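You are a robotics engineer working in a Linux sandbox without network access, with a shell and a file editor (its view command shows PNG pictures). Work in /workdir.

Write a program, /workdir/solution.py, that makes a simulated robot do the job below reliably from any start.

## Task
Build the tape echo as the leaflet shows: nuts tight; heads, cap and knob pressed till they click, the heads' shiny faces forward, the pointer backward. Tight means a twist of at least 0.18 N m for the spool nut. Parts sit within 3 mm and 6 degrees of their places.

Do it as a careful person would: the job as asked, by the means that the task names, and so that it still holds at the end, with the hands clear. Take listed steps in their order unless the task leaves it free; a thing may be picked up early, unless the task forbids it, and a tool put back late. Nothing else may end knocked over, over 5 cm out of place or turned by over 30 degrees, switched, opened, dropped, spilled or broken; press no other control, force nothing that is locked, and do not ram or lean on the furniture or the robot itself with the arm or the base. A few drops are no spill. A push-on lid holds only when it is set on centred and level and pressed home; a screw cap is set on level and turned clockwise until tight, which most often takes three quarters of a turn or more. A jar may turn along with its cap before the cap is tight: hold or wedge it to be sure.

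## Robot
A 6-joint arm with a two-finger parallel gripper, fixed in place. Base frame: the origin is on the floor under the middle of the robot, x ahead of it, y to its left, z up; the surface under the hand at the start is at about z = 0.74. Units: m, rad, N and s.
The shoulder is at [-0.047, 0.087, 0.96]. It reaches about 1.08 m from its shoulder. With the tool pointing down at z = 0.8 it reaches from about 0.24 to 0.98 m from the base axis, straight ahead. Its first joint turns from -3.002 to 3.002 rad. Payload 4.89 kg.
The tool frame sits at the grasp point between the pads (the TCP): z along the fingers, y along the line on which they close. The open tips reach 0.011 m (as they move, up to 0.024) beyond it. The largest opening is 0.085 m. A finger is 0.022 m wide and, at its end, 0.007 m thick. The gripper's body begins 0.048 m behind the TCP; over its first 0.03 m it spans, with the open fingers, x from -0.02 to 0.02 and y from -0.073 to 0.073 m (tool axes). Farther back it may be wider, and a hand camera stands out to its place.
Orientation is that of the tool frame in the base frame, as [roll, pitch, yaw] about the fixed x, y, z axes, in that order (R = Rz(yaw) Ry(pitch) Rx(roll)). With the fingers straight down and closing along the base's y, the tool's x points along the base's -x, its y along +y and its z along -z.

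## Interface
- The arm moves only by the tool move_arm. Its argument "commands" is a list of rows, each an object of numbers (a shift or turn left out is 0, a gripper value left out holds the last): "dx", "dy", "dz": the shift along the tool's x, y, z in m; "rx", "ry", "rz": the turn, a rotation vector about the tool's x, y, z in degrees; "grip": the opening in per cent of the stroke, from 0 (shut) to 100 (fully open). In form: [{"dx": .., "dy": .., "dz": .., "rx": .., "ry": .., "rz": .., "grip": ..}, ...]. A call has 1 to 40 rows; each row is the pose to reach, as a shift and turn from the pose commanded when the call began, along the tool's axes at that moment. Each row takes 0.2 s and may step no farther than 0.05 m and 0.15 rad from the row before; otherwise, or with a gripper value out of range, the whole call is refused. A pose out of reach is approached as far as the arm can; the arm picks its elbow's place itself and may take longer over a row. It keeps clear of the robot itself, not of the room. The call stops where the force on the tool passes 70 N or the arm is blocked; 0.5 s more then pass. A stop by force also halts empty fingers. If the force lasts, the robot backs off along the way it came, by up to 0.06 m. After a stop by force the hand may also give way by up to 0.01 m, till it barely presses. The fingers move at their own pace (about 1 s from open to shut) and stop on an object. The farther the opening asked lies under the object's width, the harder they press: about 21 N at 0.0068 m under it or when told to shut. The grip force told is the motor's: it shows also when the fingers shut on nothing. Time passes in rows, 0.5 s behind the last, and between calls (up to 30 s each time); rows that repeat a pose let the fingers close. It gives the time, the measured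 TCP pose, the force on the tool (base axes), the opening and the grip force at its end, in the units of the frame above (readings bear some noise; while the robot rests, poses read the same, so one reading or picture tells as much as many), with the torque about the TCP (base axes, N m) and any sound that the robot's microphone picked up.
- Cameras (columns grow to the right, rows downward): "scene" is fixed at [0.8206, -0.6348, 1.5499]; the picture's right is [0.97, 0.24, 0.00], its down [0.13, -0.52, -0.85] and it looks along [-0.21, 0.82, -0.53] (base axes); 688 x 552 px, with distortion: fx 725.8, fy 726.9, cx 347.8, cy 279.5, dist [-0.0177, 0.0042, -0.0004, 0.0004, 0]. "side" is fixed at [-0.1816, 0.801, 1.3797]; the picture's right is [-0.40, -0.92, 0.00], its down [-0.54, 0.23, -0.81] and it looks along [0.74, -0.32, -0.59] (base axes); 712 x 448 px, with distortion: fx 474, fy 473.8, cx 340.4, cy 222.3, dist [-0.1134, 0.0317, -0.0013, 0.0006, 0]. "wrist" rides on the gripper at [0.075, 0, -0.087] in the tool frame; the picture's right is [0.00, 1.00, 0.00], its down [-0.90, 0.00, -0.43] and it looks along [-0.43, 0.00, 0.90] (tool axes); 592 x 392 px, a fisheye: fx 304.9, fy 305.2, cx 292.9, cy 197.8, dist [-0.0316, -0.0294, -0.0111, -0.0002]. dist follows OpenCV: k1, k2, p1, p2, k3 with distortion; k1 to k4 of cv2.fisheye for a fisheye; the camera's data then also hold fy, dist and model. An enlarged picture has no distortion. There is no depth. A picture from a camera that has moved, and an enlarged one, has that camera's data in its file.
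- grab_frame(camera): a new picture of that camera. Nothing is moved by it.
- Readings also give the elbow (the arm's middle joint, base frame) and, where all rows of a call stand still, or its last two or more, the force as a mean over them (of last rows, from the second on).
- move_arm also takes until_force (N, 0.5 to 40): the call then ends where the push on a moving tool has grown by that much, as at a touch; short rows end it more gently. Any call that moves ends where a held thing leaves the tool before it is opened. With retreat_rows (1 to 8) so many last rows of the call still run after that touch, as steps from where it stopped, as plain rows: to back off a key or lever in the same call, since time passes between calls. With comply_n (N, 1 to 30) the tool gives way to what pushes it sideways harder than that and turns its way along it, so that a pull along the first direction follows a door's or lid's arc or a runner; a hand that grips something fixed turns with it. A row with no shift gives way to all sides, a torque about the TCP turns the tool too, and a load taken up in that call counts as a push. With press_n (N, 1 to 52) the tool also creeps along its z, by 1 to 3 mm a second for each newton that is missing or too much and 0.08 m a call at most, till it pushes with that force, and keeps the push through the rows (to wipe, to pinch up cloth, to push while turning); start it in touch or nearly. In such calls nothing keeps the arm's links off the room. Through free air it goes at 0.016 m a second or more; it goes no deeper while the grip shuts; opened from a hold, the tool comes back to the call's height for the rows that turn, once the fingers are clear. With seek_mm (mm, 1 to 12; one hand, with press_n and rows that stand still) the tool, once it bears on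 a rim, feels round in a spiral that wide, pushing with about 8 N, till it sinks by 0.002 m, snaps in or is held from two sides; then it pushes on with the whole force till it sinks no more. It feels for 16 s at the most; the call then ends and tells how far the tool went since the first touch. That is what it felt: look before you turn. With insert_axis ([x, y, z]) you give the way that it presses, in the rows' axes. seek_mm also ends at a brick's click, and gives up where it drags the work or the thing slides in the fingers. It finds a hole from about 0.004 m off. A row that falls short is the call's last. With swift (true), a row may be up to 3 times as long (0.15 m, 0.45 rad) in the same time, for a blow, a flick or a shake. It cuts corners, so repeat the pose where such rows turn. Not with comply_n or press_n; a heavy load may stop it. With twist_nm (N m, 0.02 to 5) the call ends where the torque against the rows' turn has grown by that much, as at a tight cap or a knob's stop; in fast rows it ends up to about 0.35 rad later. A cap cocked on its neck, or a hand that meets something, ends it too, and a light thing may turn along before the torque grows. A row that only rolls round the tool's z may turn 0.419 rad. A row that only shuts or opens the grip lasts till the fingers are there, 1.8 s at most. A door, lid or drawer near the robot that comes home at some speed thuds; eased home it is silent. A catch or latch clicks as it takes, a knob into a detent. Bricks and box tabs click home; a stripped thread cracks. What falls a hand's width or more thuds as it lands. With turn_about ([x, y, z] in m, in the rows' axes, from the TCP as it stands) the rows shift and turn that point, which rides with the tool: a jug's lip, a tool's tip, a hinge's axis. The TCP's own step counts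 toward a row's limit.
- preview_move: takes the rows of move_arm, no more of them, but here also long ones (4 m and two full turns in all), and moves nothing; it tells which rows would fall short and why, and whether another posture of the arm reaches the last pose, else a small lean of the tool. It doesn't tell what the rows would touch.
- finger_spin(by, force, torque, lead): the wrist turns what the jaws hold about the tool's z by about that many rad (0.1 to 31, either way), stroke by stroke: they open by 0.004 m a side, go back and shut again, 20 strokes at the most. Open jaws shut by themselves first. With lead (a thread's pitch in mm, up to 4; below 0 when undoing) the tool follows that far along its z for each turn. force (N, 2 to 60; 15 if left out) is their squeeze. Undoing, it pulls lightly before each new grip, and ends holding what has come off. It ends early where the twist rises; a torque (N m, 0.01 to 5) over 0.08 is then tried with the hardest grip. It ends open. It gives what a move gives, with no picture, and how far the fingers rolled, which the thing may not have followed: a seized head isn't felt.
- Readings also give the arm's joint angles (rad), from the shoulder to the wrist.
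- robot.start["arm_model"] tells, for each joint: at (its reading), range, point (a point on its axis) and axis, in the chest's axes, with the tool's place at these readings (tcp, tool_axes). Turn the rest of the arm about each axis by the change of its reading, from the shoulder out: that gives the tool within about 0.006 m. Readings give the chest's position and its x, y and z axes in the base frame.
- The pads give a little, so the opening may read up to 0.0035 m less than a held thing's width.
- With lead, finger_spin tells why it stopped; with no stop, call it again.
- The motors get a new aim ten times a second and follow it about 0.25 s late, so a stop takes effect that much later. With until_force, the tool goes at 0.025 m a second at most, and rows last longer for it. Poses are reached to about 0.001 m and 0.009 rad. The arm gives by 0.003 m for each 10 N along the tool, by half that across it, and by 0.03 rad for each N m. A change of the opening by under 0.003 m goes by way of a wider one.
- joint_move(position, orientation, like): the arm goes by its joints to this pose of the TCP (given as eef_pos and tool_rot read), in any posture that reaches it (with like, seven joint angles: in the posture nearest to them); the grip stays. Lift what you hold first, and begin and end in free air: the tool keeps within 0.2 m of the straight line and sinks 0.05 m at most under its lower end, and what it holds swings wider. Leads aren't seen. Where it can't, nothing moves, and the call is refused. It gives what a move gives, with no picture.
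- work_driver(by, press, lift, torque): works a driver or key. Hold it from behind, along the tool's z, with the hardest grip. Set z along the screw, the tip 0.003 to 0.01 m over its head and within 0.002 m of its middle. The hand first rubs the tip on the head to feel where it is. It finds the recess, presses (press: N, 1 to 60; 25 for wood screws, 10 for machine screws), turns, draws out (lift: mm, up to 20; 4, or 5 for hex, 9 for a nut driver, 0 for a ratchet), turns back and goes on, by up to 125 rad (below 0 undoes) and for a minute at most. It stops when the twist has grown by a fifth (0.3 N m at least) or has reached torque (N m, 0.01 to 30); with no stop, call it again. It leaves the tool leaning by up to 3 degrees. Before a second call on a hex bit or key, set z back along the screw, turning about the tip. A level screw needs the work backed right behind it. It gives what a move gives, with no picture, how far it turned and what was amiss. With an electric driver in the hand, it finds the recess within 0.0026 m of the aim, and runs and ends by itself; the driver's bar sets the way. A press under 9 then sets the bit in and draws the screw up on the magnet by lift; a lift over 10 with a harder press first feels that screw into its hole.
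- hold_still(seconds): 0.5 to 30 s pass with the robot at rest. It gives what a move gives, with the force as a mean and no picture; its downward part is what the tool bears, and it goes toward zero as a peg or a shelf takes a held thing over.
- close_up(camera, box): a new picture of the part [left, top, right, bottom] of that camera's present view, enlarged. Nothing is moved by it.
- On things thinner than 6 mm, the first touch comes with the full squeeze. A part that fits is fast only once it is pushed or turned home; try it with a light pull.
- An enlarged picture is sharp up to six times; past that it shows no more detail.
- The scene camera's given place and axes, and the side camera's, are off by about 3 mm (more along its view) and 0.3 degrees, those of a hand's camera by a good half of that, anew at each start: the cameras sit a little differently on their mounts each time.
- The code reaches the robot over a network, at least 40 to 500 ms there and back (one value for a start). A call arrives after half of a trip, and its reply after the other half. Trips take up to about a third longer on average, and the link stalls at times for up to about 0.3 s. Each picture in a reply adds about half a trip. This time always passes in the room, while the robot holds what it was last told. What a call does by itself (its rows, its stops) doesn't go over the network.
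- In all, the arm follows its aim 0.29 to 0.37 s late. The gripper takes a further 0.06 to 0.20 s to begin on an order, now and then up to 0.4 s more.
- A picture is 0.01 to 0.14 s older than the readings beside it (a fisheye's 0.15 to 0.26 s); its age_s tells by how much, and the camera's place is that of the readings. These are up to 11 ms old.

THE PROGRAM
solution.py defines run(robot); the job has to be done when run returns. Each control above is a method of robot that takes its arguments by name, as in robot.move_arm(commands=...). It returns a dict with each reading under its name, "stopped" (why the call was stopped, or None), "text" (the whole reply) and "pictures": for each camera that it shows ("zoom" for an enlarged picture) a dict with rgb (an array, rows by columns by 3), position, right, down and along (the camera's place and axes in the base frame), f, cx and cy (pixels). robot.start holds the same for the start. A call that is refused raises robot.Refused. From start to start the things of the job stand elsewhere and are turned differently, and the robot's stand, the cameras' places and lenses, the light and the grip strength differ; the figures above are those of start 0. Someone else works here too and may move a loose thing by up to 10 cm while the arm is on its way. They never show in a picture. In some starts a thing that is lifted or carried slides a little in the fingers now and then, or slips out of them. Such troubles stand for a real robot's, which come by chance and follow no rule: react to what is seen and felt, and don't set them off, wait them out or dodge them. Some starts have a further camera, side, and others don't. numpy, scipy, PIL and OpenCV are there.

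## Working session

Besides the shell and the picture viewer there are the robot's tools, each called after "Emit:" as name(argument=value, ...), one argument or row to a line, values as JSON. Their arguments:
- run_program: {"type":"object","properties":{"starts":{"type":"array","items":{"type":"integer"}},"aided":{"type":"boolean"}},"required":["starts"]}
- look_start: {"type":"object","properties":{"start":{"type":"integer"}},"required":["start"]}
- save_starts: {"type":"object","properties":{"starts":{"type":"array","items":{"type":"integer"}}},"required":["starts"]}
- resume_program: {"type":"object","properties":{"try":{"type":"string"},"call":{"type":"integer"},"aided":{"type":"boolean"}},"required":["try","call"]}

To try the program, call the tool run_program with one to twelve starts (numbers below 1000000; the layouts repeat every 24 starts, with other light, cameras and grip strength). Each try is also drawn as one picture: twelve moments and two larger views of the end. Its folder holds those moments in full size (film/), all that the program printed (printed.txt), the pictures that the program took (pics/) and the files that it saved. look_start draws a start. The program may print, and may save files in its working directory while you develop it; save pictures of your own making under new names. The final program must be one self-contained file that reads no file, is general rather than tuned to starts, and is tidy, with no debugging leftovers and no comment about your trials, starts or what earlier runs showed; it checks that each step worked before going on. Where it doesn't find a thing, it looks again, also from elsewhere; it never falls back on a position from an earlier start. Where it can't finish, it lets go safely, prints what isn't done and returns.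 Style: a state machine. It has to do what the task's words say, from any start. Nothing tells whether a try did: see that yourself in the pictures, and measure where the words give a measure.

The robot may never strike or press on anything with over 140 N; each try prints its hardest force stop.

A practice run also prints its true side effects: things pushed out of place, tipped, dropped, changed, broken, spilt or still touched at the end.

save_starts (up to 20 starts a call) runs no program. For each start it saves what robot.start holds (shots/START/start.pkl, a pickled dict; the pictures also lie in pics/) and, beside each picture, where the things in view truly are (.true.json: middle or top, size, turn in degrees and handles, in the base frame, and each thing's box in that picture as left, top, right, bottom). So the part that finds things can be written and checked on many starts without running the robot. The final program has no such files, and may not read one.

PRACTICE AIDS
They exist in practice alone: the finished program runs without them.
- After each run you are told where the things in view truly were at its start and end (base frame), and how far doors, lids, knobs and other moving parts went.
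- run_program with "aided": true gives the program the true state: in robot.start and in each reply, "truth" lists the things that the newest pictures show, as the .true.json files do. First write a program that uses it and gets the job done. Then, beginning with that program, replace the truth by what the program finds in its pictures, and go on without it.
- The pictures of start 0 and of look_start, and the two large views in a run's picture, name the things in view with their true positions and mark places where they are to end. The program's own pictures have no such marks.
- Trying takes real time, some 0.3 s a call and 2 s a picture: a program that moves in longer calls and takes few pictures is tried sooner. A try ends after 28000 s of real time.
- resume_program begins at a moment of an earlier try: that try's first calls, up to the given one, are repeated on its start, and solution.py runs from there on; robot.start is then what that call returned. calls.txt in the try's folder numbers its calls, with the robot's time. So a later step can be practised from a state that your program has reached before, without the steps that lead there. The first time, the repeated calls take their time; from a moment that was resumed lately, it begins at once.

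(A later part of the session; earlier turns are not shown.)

```bash
cd /workdir; cat src/50_arm.py src/60_world.py src/65_grasps.py
```

```text
# ---------------------------------------------------------------- the arm and its hand

FULL_OPENING = 0.085
CAMERA = Pose([0.075, 0, -0.087], turn([0, -25.43 * DEG, 0]) @ spin(90 * DEG))
GIVE = np.array([0.15, 0.15, 0.3]) * MM

# The hand as balls (x, y, z, radius) in mm: the body from the TCP, a finger from its pad's face and tip.
BODY_BALLS = [(0, 0, -85, 40), (0, -35, -85, 22), (0, 35, -85, 22), (0, 0, -125, 45), (0, 0, -165, 45),
              (0, 0, -205, 50), (85, 0, -98, 25), (58, 0, -115, 16),
              *((-46, y, z, 20) for y in (-8, 8) for z in (-88, -110))]
FINGER_BALLS = [*((x, y, z, 1) for x in (-10, -3.5, 3.5, 10) for y in (1, 6.5) for z in (-1, -8)),
                *((x, 1, z, 1) for x in (-10, 10) for z in (-16, -26, -36)),
                *((x, 9, z, 6) for x in (-3, 3) for z in (-10, -19, -28)),
                *((x, y, z, 11) for x in (-8, 8) for y, z in ((11, -44), (21, -52)))]


def tip_depth(gap):
    """How far the finger tips reach beyond the TCP at an opening."""
    return np.sqrt(0.0572 ** 2 - (gap / 2 - 0.0055) ** 2) - 0.0332


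def hand_balls(gap, padding=0.0):
    """The hand's balls in the tool's frame; `padding` makes the fingers wider and thicker, not longer."""
    finger = np.array(FINGER_BALLS, float) * MM
    finger[:, 0] += padding * np.sign(finger[:, 0])
    finger[:, 1] += padding * (finger[:, 1] > 2 * MM)
    finger += [0, gap / 2, tip_depth(gap), 0]
    knuckle = np.array([0, gap / 2 + 0.025, tip_depth(gap) - 0.051, 0.012])
    lever = np.array([0, 0.061, -0.063 - 0.28 * gap, 0.014])
    finger = np.vstack([finger, [knuckle + share * (lever - knuckle) for share in (0.35, 0.7, 1)]])
    return np.vstack([finger, finger * (1, -1, 1, 1), np.array(BODY_BALLS) * MM + [0, 0, 0, padding]])


def finger_shape(gap):
    """What the fingers hide from the hand's camera."""
    y, z = gap / 2 / MM, tip_depth(gap) / MM
    blocks = [(11.6, -0.2, 16, -40, 0.8), (21, -3, 45, -90, -35)]
    return Shape(boxes=[((-x, min(s * (y + a), s * (y + b)), z + c), (x, max(s * (y + a), s * (y + b)), z + d))
                        for x, a, b, c, d in blocks for s in (-1, 1)], edged=False)


def attitude(yaw, pitch):
    """Tool axes with the camera towards `yaw` and the fingers pitched away from the camera's side."""
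    yaw, pitch = np.broadcast_arrays(yaw, pitch)
    return spin(yaw) @ turn(pitch[..., None] * [0, 1.0, 0]) @ np.diag([1.0, -1, -1])


def straight(start, end, step=0.04):
    """Poses on the straight way to the end, the end included."""
    twist = turn_of(start.R.T @ end.R)
    count = int(max(norm(end.p - start.p) / step, norm(twist) / 0.14)) + 1
    return [Pose(start.p + (end.p - start.p) * t, start.R @ turn(twist * t))
            for t in np.arange(1, count + 1) / count]


class Kinematics:
    """Closed-form kinematics of the arm (elbow up), with lengths taken from the robot's own model."""

    def __init__(self, start):
        model = start["arm_model"]
        chest = Pose(start["chest position"], np.transpose(start["chest axes"]))
        points, axes = chest(model["point"]), np.array(model["axis"]) @ chest.R.T
        self.base = points[0]
        self.upper = norm(np.cross(points[3] - points[1], axes[1]))
        self.fore = norm(np.cross(points[4] - points[3], axes[1]))
        self.offset = (points[5] - points[0]) @ axes[1]
        self.wrist = abs((points[6] - points[5]) @ axes[5])
        self.hand = (chest(model["tcp"]) - points[5]) @ axes[6]
        self.limits = np.array(model["range"])[[0, 1, 3, 4, 5, 6]]

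    def solve(self, p, R):
        """Joint angles (..., 6) for tool poses; NaN where a pose is out of reach."""
        x, z = R[..., 0], R[..., 2]
        w = p - self.hand * z - self.base
        with np.errstate(invalid="ignore", divide="ignore"):
            pan = heading(w) - np.arcsin(self.offset / norm(w[..., :2]))
            out = np.stack([np.cos(pan), np.sin(pan), 0 * pan], -1)
            lean = np.arctan2(dot(z, out), -z[..., 2])
            a = dot(w, out) - self.wrist * np.cos(lean)
            b = w[..., 2] - self.wrist * np.sin(lean)
            elbow = np.arccos((a * a + b * b - self.upper ** 2 - self.fore ** 2) / (2 * self.upper * self.fore))
            lift = np.arctan2(a, b) - np.arctan2(self.fore * np.sin(elbow), self.upper + self.fore * np.cos(elbow))
            back = -(out * np.cos(lean)[..., None] + UP * np.sin(lean)[..., None])
            sway = np.arccos(dot(z, np.cross(UP, out)))
            roll = np.arctan2(dot(np.cross(back, x), z), dot(back, x))
        return np.stack([pan, lift, elbow, lift + elbow + lean, sway, roll], -1)

    def allows(self, q, bend=0.16):
        """Tells which joint angles keep off the joints' ends, the stretched elbow and the folded wrist."""
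        return (((q > self.limits[:, 0] + 0.06) & (q < self.limits[:, 1] - 0.06)).all(-1) & (q[..., 2] > bend)
                & (q[..., 2] < 2.5) & (q[..., 3] < 3.0) & (np.abs(q[..., 4] - np.pi / 2) < 1.1))

    def chain(self, q):
        """Tool position, tool axes and points along the forearm and wrist for joint angles (..., 6)."""
        pan, lift, elbow, pitch, sway, roll = (q[..., i, None] for i in range(6))
        out = np.concatenate([np.cos(pan), np.sin(pan), 0 * pan], -1)
        side = np.cross(UP, out)
        lean = pitch - lift - elbow
        back = -(out * np.cos(lean) + UP * np.sin(lean))
        z = (out * np.sin(lean) - UP * np.cos(lean)) * np.sin(sway) + side * np.cos(sway)
        x = back * np.cos(roll) + np.cross(z, back) * np.sin(roll)
        forearm = self.fore * (out * np.sin(lift + elbow) + UP * np.cos(lift + elbow))
        first = self.base + self.upper * (out * np.sin(lift) + UP * np.cos(lift)) + forearm
        second = first + self.offset * side
        last = second - self.wrist * back
        links = [first - share * forearm for share in (0, 0.25, 0.5)] + [(first + second) / 2, second, last]
        return last + self.hand * z, np.stack([x, np.cross(z, x), z], -1), np.stack(links, -2)

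    def sweep(self, start, end):
        """Poses on the way by the joints to the end, the end included."""
        a, b = self.solve(start.p, start.R), self.solve(end.p, end.R)
        p, R, _ = self.chain(np.linspace(a, b, 201))
        effort = np.maximum(norm(np.diff(p, axis=0)) / 0.045, norm(turn_of(R[1:] @ R[:-1].swapaxes(1, 2))) / 0.14)
        effort = np.r_[0, np.cumsum(effort + 1e-9)]
        shares = np.interp(np.linspace(0, effort[-1], int(effort[-1]) + 2), effort, np.linspace(0, 1, 201))
        p, R, _ = self.chain(a + shares[1:, None] * (b - a))
        return [Pose(*pose) for pose in zip(p, R)]


class Arm:
    """The robot's controls, with moves given as tool poses in the base frame."""

    def __init__(self, robot):
        self.robot = robot
        self.kinematics = Kinematics(robot.start)
        self.lens = robot.start["pictures"]["wrist"]
        self.heard = ""
        self._read(robot.start)
        self.aim, self.opening = self.pose, FULL_OPENING

    def _read(self, reply):
        self.pose = Pose(reply["eef_pos"], Rotation.from_euler("xyz", reply["tool_rot"]).as_matrix())
        self.force = np.array(reply.get("mean force", reply["ft_force"]), float)
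        self.torque = np.array(reply["torque"], float)
        self.gap, self.squeeze, self.stopped = reply["finger_gap"], reply["gripper_force"], reply["stopped"]
        self.heard += str(reply.get("heard") or "")

    def joints(self):
        return self.kinematics.solve(self.aim.p, self.aim.R)

    def follow(self, poses, opening=None, rest=0, **options):
        """Runs through the poses, rests for some rows and tells whether nothing stopped the tool.

        The fingers narrow before the way and widen after it.
        """
        old = self.opening
        new = old if opening is None else float(np.clip(opening, 0, FULL_OPENING))
        steps = [(self.aim, new)] * (new < old) + [(pose, min(old, new)) for pose in poses]
        steps += [([self.aim, *poses][-1], new)] * max(rest, new > old)
        for first in range(0, len(steps), 40):
            rows = []
            for pose, gap in steps[first:first + 40]:
                step = self.aim.inverse() @ pose
                values = np.round([*step.p, *turn_of(step.R) / DEG, gap / FULL_OPENING * 100], 6)
                rows.append(dict(zip(("dx", "dy", "dz", "rx", "ry", "rz", "grip"), map(float, values))))
            self._read(self.robot.move_arm(commands=rows, **options))
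            self.opening = gap
            self._track(pose, "press_n" in options)
            if self.stopped:
                return False
        return True

    def _track(self, aim, crept=False):
        """Keeps `aim`, the pose that the next rows start from, in step with what the robot did."""
        loaded = norm(self.force) > 3
        commanded = self.pose.p - loaded * self.pose.R @ (GIVE * (self.force @ self.pose.R))
        turned = norm(turn_of(aim.R.T @ self.pose.R)) > (0.05 if loaded else 0.012)
        shifted = self.stopped or crept or norm(commanded - aim.p) > 3 * MM
        self.aim = Pose(commanded if shifted else aim.p, self.pose.R if turned else aim.R)

    def move(self, goal, step=0.04, **options):
        return self.follow(straight(self.aim, goal, step), **options)

    def grip(self, opening):
        self.follow([], opening)

    def roll(self, angle, step=0.41, **options):
        """Turns the tool about its own axis and tells whether nothing stopped it."""
        count = int(abs(angle) / step) + 1
        rows = [{"rz": float(angle / DEG * (i + 1) / count)} for i in range(count)]
        self._read(self.robot.move_arm(commands=rows, **options))
        self._track(self.aim @ Pose(R=spin(angle)))
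        return not self.stopped

    def press(self, force, **options):
        """Pushes with a force, then takes the load off again."""
        self.follow([], rest=8, press_n=force, **options)
        self.relax()

    def relax(self):
        if norm(self.force) > 3:
            self.move(Pose(self.pose.p, self.aim.R))

    def settle(self, goal, slack):
        """Corrects the tool's place until it lies within the slack (for each base axis) of the goal."""
        for _ in range(3):
            miss = goal.p - self.pose.p
            if (np.abs(miss) <= slack).all():
                break
            self.aim = Pose(goal.p - 0.8 * miss, self.aim.R)
            self.move(goal)

    def close_up(self, point, radius):
        """An enlarged picture from the hand's camera of what lies within a radius of a point."""
        middle = (self.pose @ CAMERA).local(point)
        rim = middle + radius * np.array([(1, 0, 0), (0, 1, 0), (-1, 0, 0), (0, -1, 0)]) @ swing(UP, unit(middle)).T
        angle = np.arctan2(norm(rim[:, :2]), rim[:, 2])
        angle *= np.polyval([*self.lens["dist"][::-1], 1], angle ** 2)
        pixels = (self.lens["cx"], self.lens["cy"]) + self.lens["f"] * angle[:, None] * unit(rim[:, :2])
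        size = np.array(self.lens["rgb"].shape[1::-1]) - 1
        low = np.clip(pixels.min(0), 0, size - 40)
        box = [int(value) for value in (*low, *np.clip(pixels.max(0), low + 40, size))]
        return self.robot.close_up(camera="wrist", box=box)["pictures"]["zoom"]


# ---------------------------------------------------------------- room to move

FAR = 0.03
SIGHT = turn([0, -9 * DEG, 0]) @ UP
# The height of a way over the plate, and how far to the front it goes from its start and from its goal.
DETOURS = [(-1, 0, 0), (0.07, 0, 0), (0.1, 0, 0), (0.14, 0, 0), (0.14, 0.06, 0.06), (0.14, 0.15, 0), (0.14, 0, 0.15),
           (0.2, 0.12, 0.12), (0.25, 0.25, 0.25)]


class World:
    """The deck's place and the things on the bench; finds ways for the arm that touch none of them."""

    def __init__(self, kinematics, deck):
        self.kinematics = kinematics
        self.deck = deck
        self.loose, self.fitted = [], []

    def at(self, x, y, z):
        """A point given in mm in the deck's frame."""
        return self.deck(np.array([x, y, z]) * MM)

    def fixtures(self):
        return [(BENCH, self.deck), (POSTS, self.deck), (LEAFLET, self.deck @ LEAFLET_FOOT), (ROOM, self.deck)]

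    def bodies(self, without=None):
        return self.fixtures() + [(part.kind.shape, part.pose) for part in self.loose + self.fitted
                                  if part is not without]

    def room(self, centres, radii, without=None):
        """The least gap between balls (..., balls, 3) and the things around, up to FAR."""
        points, radii = centres.reshape(-1, 3), np.broadcast_to(radii, centres.shape[:-1]).ravel()
        lows, highs = points.T - radii - FAR, points.T + radii + FAR
        gaps = np.full(len(points), FAR)
        for shape, pose in self.bodies(without):
            corners = pose(shape.corners)
            low, high = corners.min(0), corners.max(0)
            near = np.flatnonzero((lows[2] < high[2]) & (lows[0] < high[0]) & (highs[0] > low[0])
                                  & (lows[1] < high[1]) & (highs[1] > low[1]))
            if len(near):
                gaps[near] = np.minimum(gaps[near], shape.distance(pose.local(points[near])) - radii[near])
        return gaps.reshape(centres.shape[:-1]).min(-1)

    def clearance(self, p, R, balls, without=None):
        """The room left by the arm and the hand's balls at many tool poses; -1 where out of reach."""
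        q = self.kinematics.solve(p, R)
        reached = self.kinematics.allows(q)
        result = np.full(len(p), -1.0)
        centres = p[reached, None] + balls[:, :3] @ R[reached].swapaxes(1, 2)
        result[reached] = np.minimum(self.room(centres, balls[:, 3], without),
                                     self.room(self.kinematics.chain(q[reached])[2], 0.07))
        return result

    def raised(self, pose, height, forward):
        """The pose lifted to a height over the plate, taken to the front and drawn in until it is in reach."""
        p = pose.p + UP * max(0.0, self.deck.p[2] + height - pose.p[2]) - forward * self.deck.R[:, 1]
        home = unit((self.kinematics.base - p) * (1, 1, 0))
        for pull in np.arange(0, 0.4, 0.015):
            if self.kinematics.allows(self.kinematics.solve(p + pull * home, pose.R), 0.22):
                return Pose(p + pull * home, pose.R)
        return pose

    def route(self, start, goal, balls, without=None):
        """Poses that lead clear of everything from the start to the goal, or None."""
        for height, leaving, coming in DETOURS:
            first, second = self.raised(start, height, leaving), self.raised(goal, height, coming)
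            if not np.isfinite([self.kinematics.solve(end.p, end.R) for end in (first, second)]).all():
                continue
            way = self.kinematics.sweep(first, second)
            if norm(first.p - start.p) > MM:
                way = straight(start, first, 0.03) + [first] + way
            if norm(second.p - goal.p) > MM:
                way = way + [second] + straight(second, goal, 0.03)
            fine = [start] + [pose for a, b in zip([start] + way, way) for pose in straight(a, b, 0.012)]
            p, R = np.array([pose.p for pose in fine]), np.array([pose.R for pose in fine])
            room = self.clearance(p, R, balls, without)
            wanted = np.minimum(room[0] + 0.25 * norm(p - p[0]), room[-1] + 0.25 * norm(p - p[-1]))
            if room[-1] > 0 and (room >= np.minimum(wanted, 0.014) - MM).all():
                return way
        return None

    def viewpoints(self, point, distance, side, q, balls):
        """Tool poses from which the hand's camera sees a point from about that side, the best first."""
        pitches = np.array([-23, -9, 5, 18, 32, 45]) * DEG
        R = attitude(np.arange(0, 360, 15)[:, None] * DEG, pitches).reshape(-1, 3, 3)
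        eyes = point - distance * R @ SIGHT
        p = eyes - R @ CAMERA.p
        good = self.clearance(p, R, balls) > 0.02
        for shape, pose in self.fixtures()[::2]:
            good &= ~shape.blocks(pose.local(point + 0 * eyes + 0.01 * UP), pose.local(eyes))
        cost = 5 * norm(unit(eyes - point) - unit(side)) + 0.4 * np.abs(self.kinematics.solve(p, R) - q).max(-1)
        return [Pose(p[i], R[i]) for i in np.argsort(cost) if good[i]]


# ---------------------------------------------------------------- choosing grasps

STANDOFF = 0.05
PAD = 11 * MM
FLOPS = np.arange(0, 41, 5) * DEG

# Ways of fitting the hand in, the roomiest first: (gap at each finger, padding, least room), in mm.
ROOMY, SNUG, TIGHT, GRAZING = np.array([(6, 3, 3), (4, 1, 2.5), (2.5, 0, 1.5), (2.5, 0, 0.3)]) * MM


class Grasp:
    """A tool pose on a part. A `direct` grasp takes it to its seat, any other to a place for a new grasp.

    The fingers should stop at `width` or a little under it; a part that is taken `askew` may turn between them.
    """

    def __init__(self, tool, part, width, opening, direct, askew):
        self.tool, self.width, self.opening, self.direct = tool, width, opening, direct
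        self.narrowest = width / 2 if askew else width - 3.5 * MM
        self.hold = tool.inverse() @ part.pose


def backed(pose, distance=STANDOFF):
    return pose.moved(-distance * pose.R[:, 2])


def pinches(part, askew):
    """Yields the ways of closing on a part: tool axes, middle and (x, half width, z) of the points of touch.

    They meet its faces squarely, or with `askew` take it in any level direction.
    """
    shape = part.kind.shape
    if askew:
        for axes in part.pose.R.T @ spin(np.arange(0, 360, 15) * DEG) @ FLIPPED:
            x, y, z = ((part.kind.hull[::3] - shape.middle) @ axes).T
            half = np.ceil(np.abs(y) / MM) * MM
            if half.max() < 0.035:
                yield axes, shape.middle, np.c_[x, half, z][half > 0.7 * half.max()]
    elif len(shape.cylinders):
        touch = np.array([(0, r, shape.middle[2] - z) for r, low, high, _, _ in shape.cylinders
                          for z in np.linspace(low, high, int((high - low) / MM) + 1)])
        for angle in np.arange(0, 360, 10) * DEG:
            yield spin(angle) @ FLIPPED, shape.middle, touch
    else:
        low, high = shape.boxes[0]
        for axes in [*spin(np.arange(4) * 90 * DEG) @ FLIPPED, turn([90 * DEG, 0, 0]), turn([-90 * DEG, 0, 0])]:
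            x, y, z = np.abs((high - low) / 2 @ axes)
            if y < 0.035:
                touch = itertools.product(np.arange(MM - x, x, 2 * MM), [y], np.arange(MM - z, z, 2 * MM))
                yield axes, (low + high) / 2, np.array(list(touch))


def candidates(part, askew):
    """All grasps from above that take a part well: tool places, tool axes, widths, widest widths and costs."""
    pitches = turn(np.arange(0, 360, 5)[:, None] * DEG * [0, 1, 0])
    across, along = [0, 3, -3, 6, -6, 10, -10, 20, -20], np.arange(-15, 6.1, 1.25)
    offsets = np.array(list(itertools.product(across, [0], along))) * MM
    found = []
    for axes, middle, touch in pinches(part, askew):
        R = part.pose.R @ axes @ pitches
        for i in np.flatnonzero((R[:, 2, 2] < -0.35) & (np.abs(R[:, 2, 1]) < 0.6)):
            x, half, z = np.moveaxis(touch @ pitches[i] + offsets[:, None], -1, 0)
            inside = np.minimum(PAD - np.abs(x), -z)
            width = 2 * np.where(inside > -1.2 * MM, half, 0).max(1)
            held = (np.clip(inside / (6 * MM), 0, 1) * (2 * half > width[:, None] - 1e-4)).sum(1)
            good = (held > 0) & ((inside > 2 * MM) & (2 * half > width[:, None] - 1e-4)).any(1)
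            place = offsets[good] + tip_depth(width[good])[:, None] * UP
            found.append((part.pose(middle) - place @ R[i].T, np.tile(R[i], (good.sum(), 1, 1)), width[good],
                          np.full(good.sum(), 2 * half.max()), held[good], offsets[good]))
    p, R, width, widest, held, offsets = map(np.concatenate, zip(*found))
    lean = np.arccos(np.minimum(-R[:, 2, 2], 1))
    cost = 1.5 * (1 - held / held.max()) + 150 * np.abs(offsets[:, 0]) - 5 * offsets[:, 2] + lean / 3 + lean ** 2 / 2
    return p, R, width, widest, cost


def set_down_ways(part, p, R, width):
    """For grasps (p, R): the direction in the tool's frame to turn upward for setting the part down, and the
    angle through which it then still has to tip by itself (infinite where the hand would meet the table).

    A part that is upside down is first laid on its side.
    """
    axis = part.pose.R[:, 2] @ R
    size = np.ptp(part.kind.shape.bounds, axis=0)
    if part.kind.slant(part.pose.R, np.eye(3)) > 125 * DEG:
        side = unit(np.cross(axis, [0, 1, 0]))
        aims, most = [side, -side], 16 * DEG
    else:
        aims, most = [axis * same[2, 2] for same in part.kind.same], 0.75 * np.arctan2(size[:2].min(), size[2])
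    balls = hand_balls(np.median(width), 2 * MM)
    hull = (part.pose(part.kind.shape.points[::3]) - p[:, None]) @ R
    ups, flops = np.zeros_like(p), np.full(len(p), np.inf)
    for flop, aim in itertools.product(FLOPS[FLOPS < most][::-1], aims):
        up = np.cos(flop) * aim + np.sin(flop) * unit(aim * aim[:, 2:] - UP)
        room = (up @ balls[:, :3].T - balls[:, 3]).min(1) - dot(hull, up[:, None]).min(1)
        good = (room > 2.5 * MM) & (up[:, 2] < -0.5)
        ups[good], flops[good] = up[good], flop
    return ups, flops


def hand_room(world, p, R, width, opening, padding, without):
    """The least room for the hand at tool poses: shut, open, and on its way there along the fingers."""
    room = np.full(len(p), FAR)
    for gap, back in ((width, 0), (opening, 0), (opening, 0.3 * STANDOFF), (opening, STANDOFF)):
        rest = np.flatnonzero(room > 0)
        room[rest] = np.minimum(room[rest], world.clearance(p[rest] - back * R[rest, :, 2], R[rest],
                                                            hand_balls(gap, padding), without))
    return room


def seatings(world, seat, part, hold, width, q):
    """Poses of a held part in its seat that leave room for the hand, the best first."""
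    seated = world.deck @ seat.place
    poses = [Pose(seated(part.kind.shape.middle - R @ part.kind.shape.middle), seated.R @ R) for R in seat.turns]
    tools = [pose @ hold.inverse() for pose in poses]
    p, R = np.array([tool.p for tool in tools]), np.array([tool.R for tool in tools])
    shut = hand_room(world, p, R, width, width + 8 * MM, 0, part)
    room = hand_room(world, p, R, width, width + 8 * MM, 4 * MM, part) + shut
    joints = world.kinematics.solve(p, R)
    cost = 0.1 * np.abs(joints - q).max(-1) - 150 * np.minimum(room, 8 * MM) + np.maximum(np.abs(joints[:, 5]) - 2.7, 0)
    return [poses[i] for i in np.argsort(cost) if shut[i] > MM]


def resting_places(world, part, hold, width, q):
    """Tool poses that set a held part down on a free spot within easy reach, the best first."""
    tool = part.pose @ hold.inverse()
    (up,), (flop,) = set_down_ways(part, tool.p[None], tool.R[None], np.array([width]))
    up = up if np.isfinite(flop) else UP @ tool.R
    spots = np.array([world.at(x, y, 0) for x in range(-420, 421, 30) for y in range(-260, 61, 20)])
    spots[:, 2] = floor_under(world.deck, spots)
    rings = spots[:, None] + np.array(circle(part.kind.shape.radius / MM + 30, 0)) * MM
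    flat = (floor_under(world.deck, rings) == spots[:, 2:]).all(1) & (spots[:, 2] < world.deck.p[2])
    free = np.full(len(spots), 0.2)
    for other in world.loose:
        if other is not part:
            free = np.minimum(free, other.kind.shape.distance(other.pose.local(spots)) - part.kind.shape.radius)
    reach = norm((spots - world.kinematics.base)[:, :2])
    cost = norm(spots - part.pose.p) + 0.5 * norm(spots - world.deck.p) - 4 * np.minimum(free, 0.06)
    spots = spots[[i for i in np.argsort(cost) if flat[i] and free[i] > 0.025 and 0.36 < reach[i] < 0.85][:25]]
    R = spin(np.arange(0, 360, 20) * DEG) @ swing(up, UP)
    lowest = (hold(part.kind.hull) @ up).min()
    p = spots[:, None] - R @ (hold(part.kind.shape.middle) + (lowest - hold(part.kind.shape.middle) @ up) * up)
    rank = np.repeat(np.arange(len(spots)), len(R))
    p, R = p.reshape(-1, 3), np.tile(R, (len(spots), 1, 1))
    room = hand_room(world, p + 4 * MM * UP, R, width, width + 12 * MM, 2 * MM, part)
    cost = 0.03 * rank + 0.2 * np.abs(world.kinematics.solve(p, R) - q).max(-1) - 100 * np.minimum(room, 6 * MM)
    return [Pose(p[i], R[i]) for i in np.argsort(cost) if room[i] > 0]


def grasps(world, part, seat, q, failed, askew):
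    """Yields grasps for a part, the best first; with no seat, only those that set it down elsewhere.

    Grasps like the `failed` ones come late.
    """
    found = candidates(part, askew)
    rough = hand_balls(found[2].min())
    possible = world.clearance(*found[:2], rough[(rough[:, 3] > 0.03) | (rough[:, 2] > 0.018)][::2], part) > -MM
    if not possible.any():
        return
    p, R, width, widest, cost = (values[possible] for values in found)
    joints = world.kinematics.solve(p, R)
    cost += 0.08 * np.abs(joints - q).max(-1) + np.maximum(np.abs(joints[:, 5]) - 2.7, 0)
    for grasp in failed:
        cost += 1.5 * (np.abs(R[:, :, 1] @ grasp.tool.R[:, 1]) > 0.9) * (R[:, :, 2] @ grasp.tool.R[:, 2] > 0.97)
    eyes = p + R @ (CAMERA.p - STANDOFF * UP)
    for shape, pose in world.fixtures()[::2]:
        cost += 2 * shape.blocks(pose.local(part.middle() + 0 * eyes), pose.local(eyes))
    axes = part.pose.R.T @ R
    skew = np.arccos(np.clip((-axes[:, 2, 2, None] * part.kind.same[:, 2, 2]).max(1), -1, 1))
    upright = part.kind.slant(part.pose.R, np.eye(3)) < 3 * DEG
    costs = {True: np.full(len(p), np.inf)}
    if seat and not askew and (upright or not (seat.clicks or seat.screws)):
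        square = (np.abs(axes[:, 1, 1]) > 0.99) | bool(len(part.kind.shape.cylinders))
        costs[True] = np.where(square & (skew < (1 if seat.screws else 11) * DEG), cost + 6 * skew, np.inf)
    for direct, (gap, padding, least) in ((True, ROOMY), (True, SNUG), (False, ROOMY), (False, SNUG),
                                          (True, TIGHT), (False, TIGHT), (False, GRAZING)):
        if direct not in costs:
            costs[direct] = cost + (0 if askew else 4 * set_down_ways(part, p, R, width)[1])
        order = np.argsort(costs[direct])[:np.isfinite(costs[direct]).sum()]
        failures = 0
        for chunk in np.array_split(order, len(order) // 400 + 1):
            room = np.zeros(len(p))
            for shut, wide in set(zip(width[chunk], widest[chunk])):
                some = chunk[(width[chunk] == shut) & (widest[chunk] == wide)]
                room[some] = hand_room(world, p[some], R[some], shut, wide + 2 * gap, padding, part)
            for i in chunk[room[chunk] > least - 1e-5]:
                grasp = Grasp(Pose(p[i], R[i]), part, width[i], widest[i] + 2 * gap, direct, askew)
                if (seatings(world, seat, part, grasp.hold, width[i], q) if direct else
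                        resting_places(world, part, grasp.hold, width[i], q)):
                    yield grasp
                failures += 1
                if failures > 60:
                    break
            if failures > 60:
                break
```

```bash
cd /workdir; sed -n 1,270p src/70_job.py
```

```text
# ---------------------------------------------------------------- the job

# Looks at the deck's marks from all sides: (x, y) in mm, radius, distance and side.
DECK_LOOKS = [((-40, -30), 0.11, 0.27, (-0.7, 0, 1)), ((-40, -55), 0.06, 0.17, (-0.4, -0.4, 1)),
              ((-18, -50), 0.10, 0.25, (0, -1, 1)), ((0, -55), 0.06, 0.17, (0.5, -0.2, 1)),
              ((20, -30), 0.13, 0.30, (0.5, 0.1, 1))]
ROUND_THE_DECK = [(210, -40), (220, 110), (390, 120), (390, -40), (340, -190), (170, -190), (0, -180),
                  (-170, -190), (-340, -190), (-370, -40), (-370, 120), (-220, 110), (-210, -40)]
ELSEWHERE = [(-60, 0), (60, 0), *((x, -300) for x in range(-510, 511, 170)),
             *((x, y) for x in (-520, 520) for y in (-140, 0, 140))]
# For each round of a search, the two sides from which a place is seen.
SEARCH_SIDES = [((0.35, -0.1, 1), (-0.35, -0.1, 1)), ((0, -0.8, 1), (0, 0.3, 1)), ((0.7, -0.5, 1), (-0.7, -0.5, 1))]
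HOVER, PUSHED_HOME = 45 * MM, 2.5 * MM
NUT_WIDTH, THREAD_PITCH, THREAD_LENGTH = 26 * MM, 1.0 * MM, 7 * MM
# In N m: a nut has come down; it is tight with a good margin; it is tight if the pads slip before that.
SNUG_TWIST, TIGHT_TWISTS = 0.12, (0.35, 0.26, 0.22, 0.2)
MOST_VISITS = 25

State = enum.Enum("State", "FIND_DECK SURVEY CHOOSE SEARCH INSPECT PICK SET_DOWN CARRY INSERT SCREW PUSH CHECK "
                           "REVIEW RECOVER LET_GO END")


class Halted(Exception):
    """A move through free air was cut short, there is no way for it, or the part has left the hand."""


class Job:
    """The state machine. Each state is the method of its name and returns the next state."""

    def __init__(self, robot):
        self.robot, self.arm, self.world = robot, Arm(robot), None
        self.mount, self.white = Pose(), np.zeros(3)
        self.todo, self.unreviewed, self.fitted = list(SEATS), list(SEATS), {}
        self.visits = collections.Counter()
        self.seat = self.part = self.grasp = self.hold = self.seated = self.last_seen = self.unsearched = None
        self.failed, self.rejected, self.strays = [], [], []
        self.fast = self.felt = False

    def run(self):
        state = State.FIND_DECK
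        while state is not State.END:
            self.visits[self.seat, state] += 1
            if self.visits[self.seat, state] > MOST_VISITS:
                state = State.LET_GO
            try:
                state = getattr(self, state.name.lower())()
            except (Halted, ValueError, self.robot.Refused):
                state = State.END if state is State.LET_GO else State.RECOVER
        for seat in self.todo:
            print("Not done:", seat.name)

    # ------------------------------------------------------------ moving and looking

    def balls(self, opening=FULL_OPENING):
        """The hand and what it holds."""
        balls = hand_balls(min(self.arm.gap, opening))
        if self.hold is None:
            return balls
        points = self.hold(self.part.kind.shape.points[::4])
        return np.vstack([balls, np.c_[points, np.zeros(len(points))]])

    def travel(self, goals, opening=None):
        """Goes to the first of the tool poses to which a way leads; gives its number, or None."""
        carried = None if self.hold is None else self.part
        for number, goal in enumerate(itertools.islice(goals, 10)):
            way = self.world.route(self.arm.aim, goal, self.balls(opening or FULL_OPENING), carried)
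            if way:
                self.insist(self.arm.follow(way, opening, rest=3))
                return number
        return None

    def withdraw(self, distance=STANDOFF, **options):
        """Takes the hand straight up or back along its fingers, whichever leaves more room."""
        aim, carried = self.arm.aim, None if self.hold is None else self.part
        ways = [unit(share * UP - (1 - share) * aim.R[:, 2]) for share in (1, 0.5, 0)]
        steps = np.linspace(0.1, 1, 10)[:, None] * distance
        rooms = [self.world.clearance(aim.p + steps * way, np.tile(aim.R, (len(steps), 1, 1)), self.balls(), carried)
                 for way in ways]
        best = np.argmax([min(room.min(), 3 * MM) + 0.01 * np.minimum(room, 3 * MM).mean() for room in rooms])
        self.insist(self.arm.move(aim.moved(distance * ways[best]), 0.01, **options))

    def picture(self, point, radius, subject=None):
        """A view from where the camera is; all that is known to stand in its way is left out, but the subject."""
        view = View(self.arm.close_up(point, radius), self.mount, self.white)
        view.screens = [*self.world.fixtures()[:3], (finger_shape(self.arm.gap), self.arm.pose),
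                        *((part.kind.shape, part.pose) for part in self.world.fitted if part is not subject)]
        return view

    def look(self, point, radius, distance, side, subject=None):
        """A list with the view of a point from a side (in the deck's frame); empty if the arm can't get there."""
        world = self.world
        goals = world.viewpoints(point, distance, world.deck.R @ side, self.arm.joints(), hand_balls(FULL_OPENING))
        return [] if self.travel(goals, FULL_OPENING) is None else [self.picture(point, radius, subject)]

    def far_views(self):
        """Yields whole pictures of the fixed cameras, then of the hand's camera as it turns on the spot."""
        def whole(camera):
            height, width = self.robot.start["pictures"][camera]["rgb"].shape[:2]
            return View(self.robot.close_up(camera=camera, box=[0, 0, width - 1, height - 1])["pictures"]["zoom"])

        yield from map(whole, [camera for camera in self.robot.start["pictures"] if camera != "wrist"])
        kinematics = self.arm.kinematics
        for R in attitude(np.arange(0, 360, 45) * DEG, 30 * DEG):
            if kinematics.allows(kinematics.solve(self.arm.aim.p, R)):
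                self.arm.follow(kinematics.sweep(self.arm.aim, Pose(self.arm.aim.p, R)), rest=3)
                yield whole("wrist")

    def search_plan(self):
        """Yields places and sides to see them from: where the part was last seen, the whole bench, and all anew."""
        points = np.array([self.last_seen] + [self.world.at(*place, 0) for place in ROUND_THE_DECK + ELSEWHERE])
        points[:, 2] = floor_under(self.world.deck, points)
        for sides in SEARCH_SIDES:
            yield from ((points[i], sides) for i in np.argsort(norm((points - points[0])[:, :2])))
            self.rejected = []

    def missing(self, kind):
        """Tells whether fewer loose parts of a kind are known than are still needed."""
        return sum(part.kind is kind for part in self.world.loose) < sum(seat.kind is kind for seat in self.todo)

    def known(self):
        """The parts whose places are known, and what has twice been mistaken for one."""
        decoys = [part for part in self.rejected if sum(map(part.overlaps, self.rejected)) > 1]
        return self.world.loose + self.world.fitted + decoys

    def take_stock(self, views):
        """Adds the parts in the views that aren't known to lie there to the loose ones."""
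        for part in find_parts([seat.kind for seat in self.todo], views, self.world.deck, self.known()):
            if self.missing(part.kind) or part.score > 0.5:
                self.world.loose.append(part)

    def measure_hold(self):
        """Brings the hold up to date with a picture and tells whether it is about what it was."""
        kind, tool, old = self.part.kind, self.arm.pose, self.hold
        view = self.picture(tool(old(kind.shape.middle)), kind.shape.radius + 14 * MM)
        seen = in_hand(kind, tool, old, view)
        if seen.score > 0.2:
            self.hold = tool.inverse() @ seen.pose
        return norm(self.hold.p - old.p) < 3 * MM and kind.slant(self.hold.R, old.R) < 4 * DEG

    def holding(self):
        return self.hold is not None and self.arm.gap > min(9 * MM, self.grasp.width / 2)

    def insist(self, condition=True):
        """Halts unless the condition holds and the part, if one was taken, is still in the hand."""
        if not condition or (self.hold is not None and not self.holding()):
            raise Halted

    def release(self, gap):
        self.arm.relax()
        self.part.pose, self.part.lie, self.hold = self.arm.pose @ self.hold, Lie.FLAT, None
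        self.arm.grip(self.grasp.width + 2 * gap)

    def forget(self, place):
        """Drops the part in hand from the list of loose ones; it was last seen at a place."""
        self.world.loose = [part for part in self.world.loose if part is not self.part]
        self.last_seen = place

    def pass_over(self):
        """Leaves the part that can't be taken, to look for another of its kind."""
        self.forget(self.part.middle())
        self.rejected += [self.part] * 2
        return State.CHOOSE

    def make_room(self):
        """Turns to a loose part that lies close to the one that the hand can't get at."""
        part = self.part
        near = [other for other in self.world.loose if other is not part and part.covers(other.pose(other.kind.hull), 0.06)]
        if not near or part.kind is not self.seat.kind:
            return self.pass_over()
        self.part = min(near, key=lambda other: norm(other.middle() - part.middle()))
        return State.INSPECT

    def rise(self):
        """The height of the held part over its seat."""
        middle = self.part.kind.shape.middle
        return (self.arm.pose(self.hold(middle)) - self.seated(middle))[2]

    def over_seat(self, height, gap):
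        """Upright tool poses on the seat's axis with the finger tips at a height over it, the roomiest first."""
        world = self.world
        R = world.deck.R @ attitude(np.arange(0, 360, 10) * DEG, 0.0)
        p = np.tile(world.deck(self.seat.place.p) + (height + tip_depth(gap)) * UP, (len(R), 1))
        room = world.clearance(p, R, hand_balls(gap, 2 * MM))
        effort = np.abs(world.kinematics.solve(p, R) - self.arm.joints()).max(-1)
        return [Pose(p[i], R[i]) for i in np.argsort(0.1 * effort - 100 * np.minimum(room, 6 * MM)) if room[i] > -0.5]

    # ------------------------------------------------------------ the states

    def find_deck(self):
        """Finds the deck, and from its marks the true place and the colours of the hand's camera."""
        deck = next(filter(None, map(find_deck, self.far_views())), None)
        if deck is None:
            return State.LET_GO
        world = self.world = World(self.arm.kinematics, deck)
        views = self.look(world.at(-10, -10, 0), 0.16, 0.36, (0, -0.3, 1))
        world.deck = next(filter(None, map(find_deck, views)), deck)
        for place, radius, distance, side in DECK_LOOKS:
            views += self.look(world.at(*place, 0), radius, distance, side)
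        if len(views) < 3:
            return State.FIND_DECK
        for view in views:
            view.screens = view.screens[3:]
        reaches = np.array([5, 4, 3, 2, 1.2, 0.8, 0.6, 0.5]) * MM
        world.deck, mount = calibrate(DECK_MARKS, world.deck, self.mount, views, reaches)
        if support(DECK_MARKS, world.deck, views, 0.8 * MM)[0] < 0.3:
            return State.FIND_DECK
        plate = np.array([world.at(x, y, 0) for x in range(-120, 121, 8) for y in range(-80, 81, 8)])
        self.white = np.median(np.vstack([view.colours(plate)[view.shows(plate)] for view in views]), 0)
        self.mount, self.last_seen = mount, world.deck.p
        return State.SURVEY

    def survey(self):
        views = [view for place in ROUND_THE_DECK for view in self.look(self.world.at(*place, BOARD_Z), 0.135, 0.36, UP)]
        self.take_stock(views)
        return State.CHOOSE

    def choose(self):
        """Takes up the leaflet's next step."""
        if not self.todo:
            return State.REVIEW
        if self.seat is not self.todo[0]:
            self.seat, self.failed, self.rejected = self.todo[0], [], []
        if self.missing(self.seat.kind):
            return State.SEARCH
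        self.part = max((part for part in self.world.loose if part.kind is self.seat.kind), key=lambda part: part.score)
        return State.INSPECT

    def search(self):
        """Goes on with the search for a missing part, or begins one."""
        world, kind = self.world, self.seat.kind
        self.unsearched = self.unsearched or self.search_plan()
        while not self.strays:
            point, sides = next(self.unsearched, (None, None))
            if point is None:
                return State.LET_GO
            views = [view for side in sides for view in self.look(point, 0.135, 0.34, side)]
            known = self.known()
            self.take_stock(views)
            self.strays = [part for part in world.loose if part.kind is kind and part not in known]
            world.loose = [part for part in world.loose if part not in self.strays]
            if len(views) > 1:
                self.strays += find_strays(kind, views, world.deck, point, self.known() + self.strays)
        self.part = self.strays.pop(0)
        world.loose.append(self.part)
        return State.INSPECT

    def inspect(self):
        """Looks closely whether the part is what it seemed, from more sides as long as it isn't clear how it lies."""
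        part, kind, deck = self.part, self.part.kind, self.world.deck
        first = heading(deck.local(self.world.kinematics.base) - deck.local(part.pose.p))
        views, found, best = [], [part], None
        for angle, slope in ((0, 0.55), (2.1, 0.9), (-2.1, 0.9)):
            side = (slope * np.cos(first + angle), slope * np.sin(first + angle), 1)
            views = self.look(part.middle(), kind.shape.radius + 22 * MM, 0.19, side) + views
            if not views:
                continue
            found = [fresh for old in found[:2] for fresh in refit(kind, old.pose, views, deck, old.lie)]
            found += recognise([kind], views, (best or part).middle(), deck, 0.8, anyhow=True)
            found.sort(key=lambda other: -other.weight)
            best = next(iter(found), None)
            if best is None or best.score < 0.15:
                break
            rival = max([0] + [other.weight for other in found if kind.angle(other.pose.R, best.pose.R) > 20 * DEG
                               or norm(other.middle() - best.middle()) > 6 * MM])
            plain = kind.slant(best.pose.R, np.eye(3)) < 3 * DEG and kind is not COVER
            if best.score > 0.5 and best.weight > 1.08 * rival and (plain or len(views) > 1):
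                break
        kinds = [other for other in dict.fromkeys(seat.kind for seat in self.todo) if other is not kind]
```

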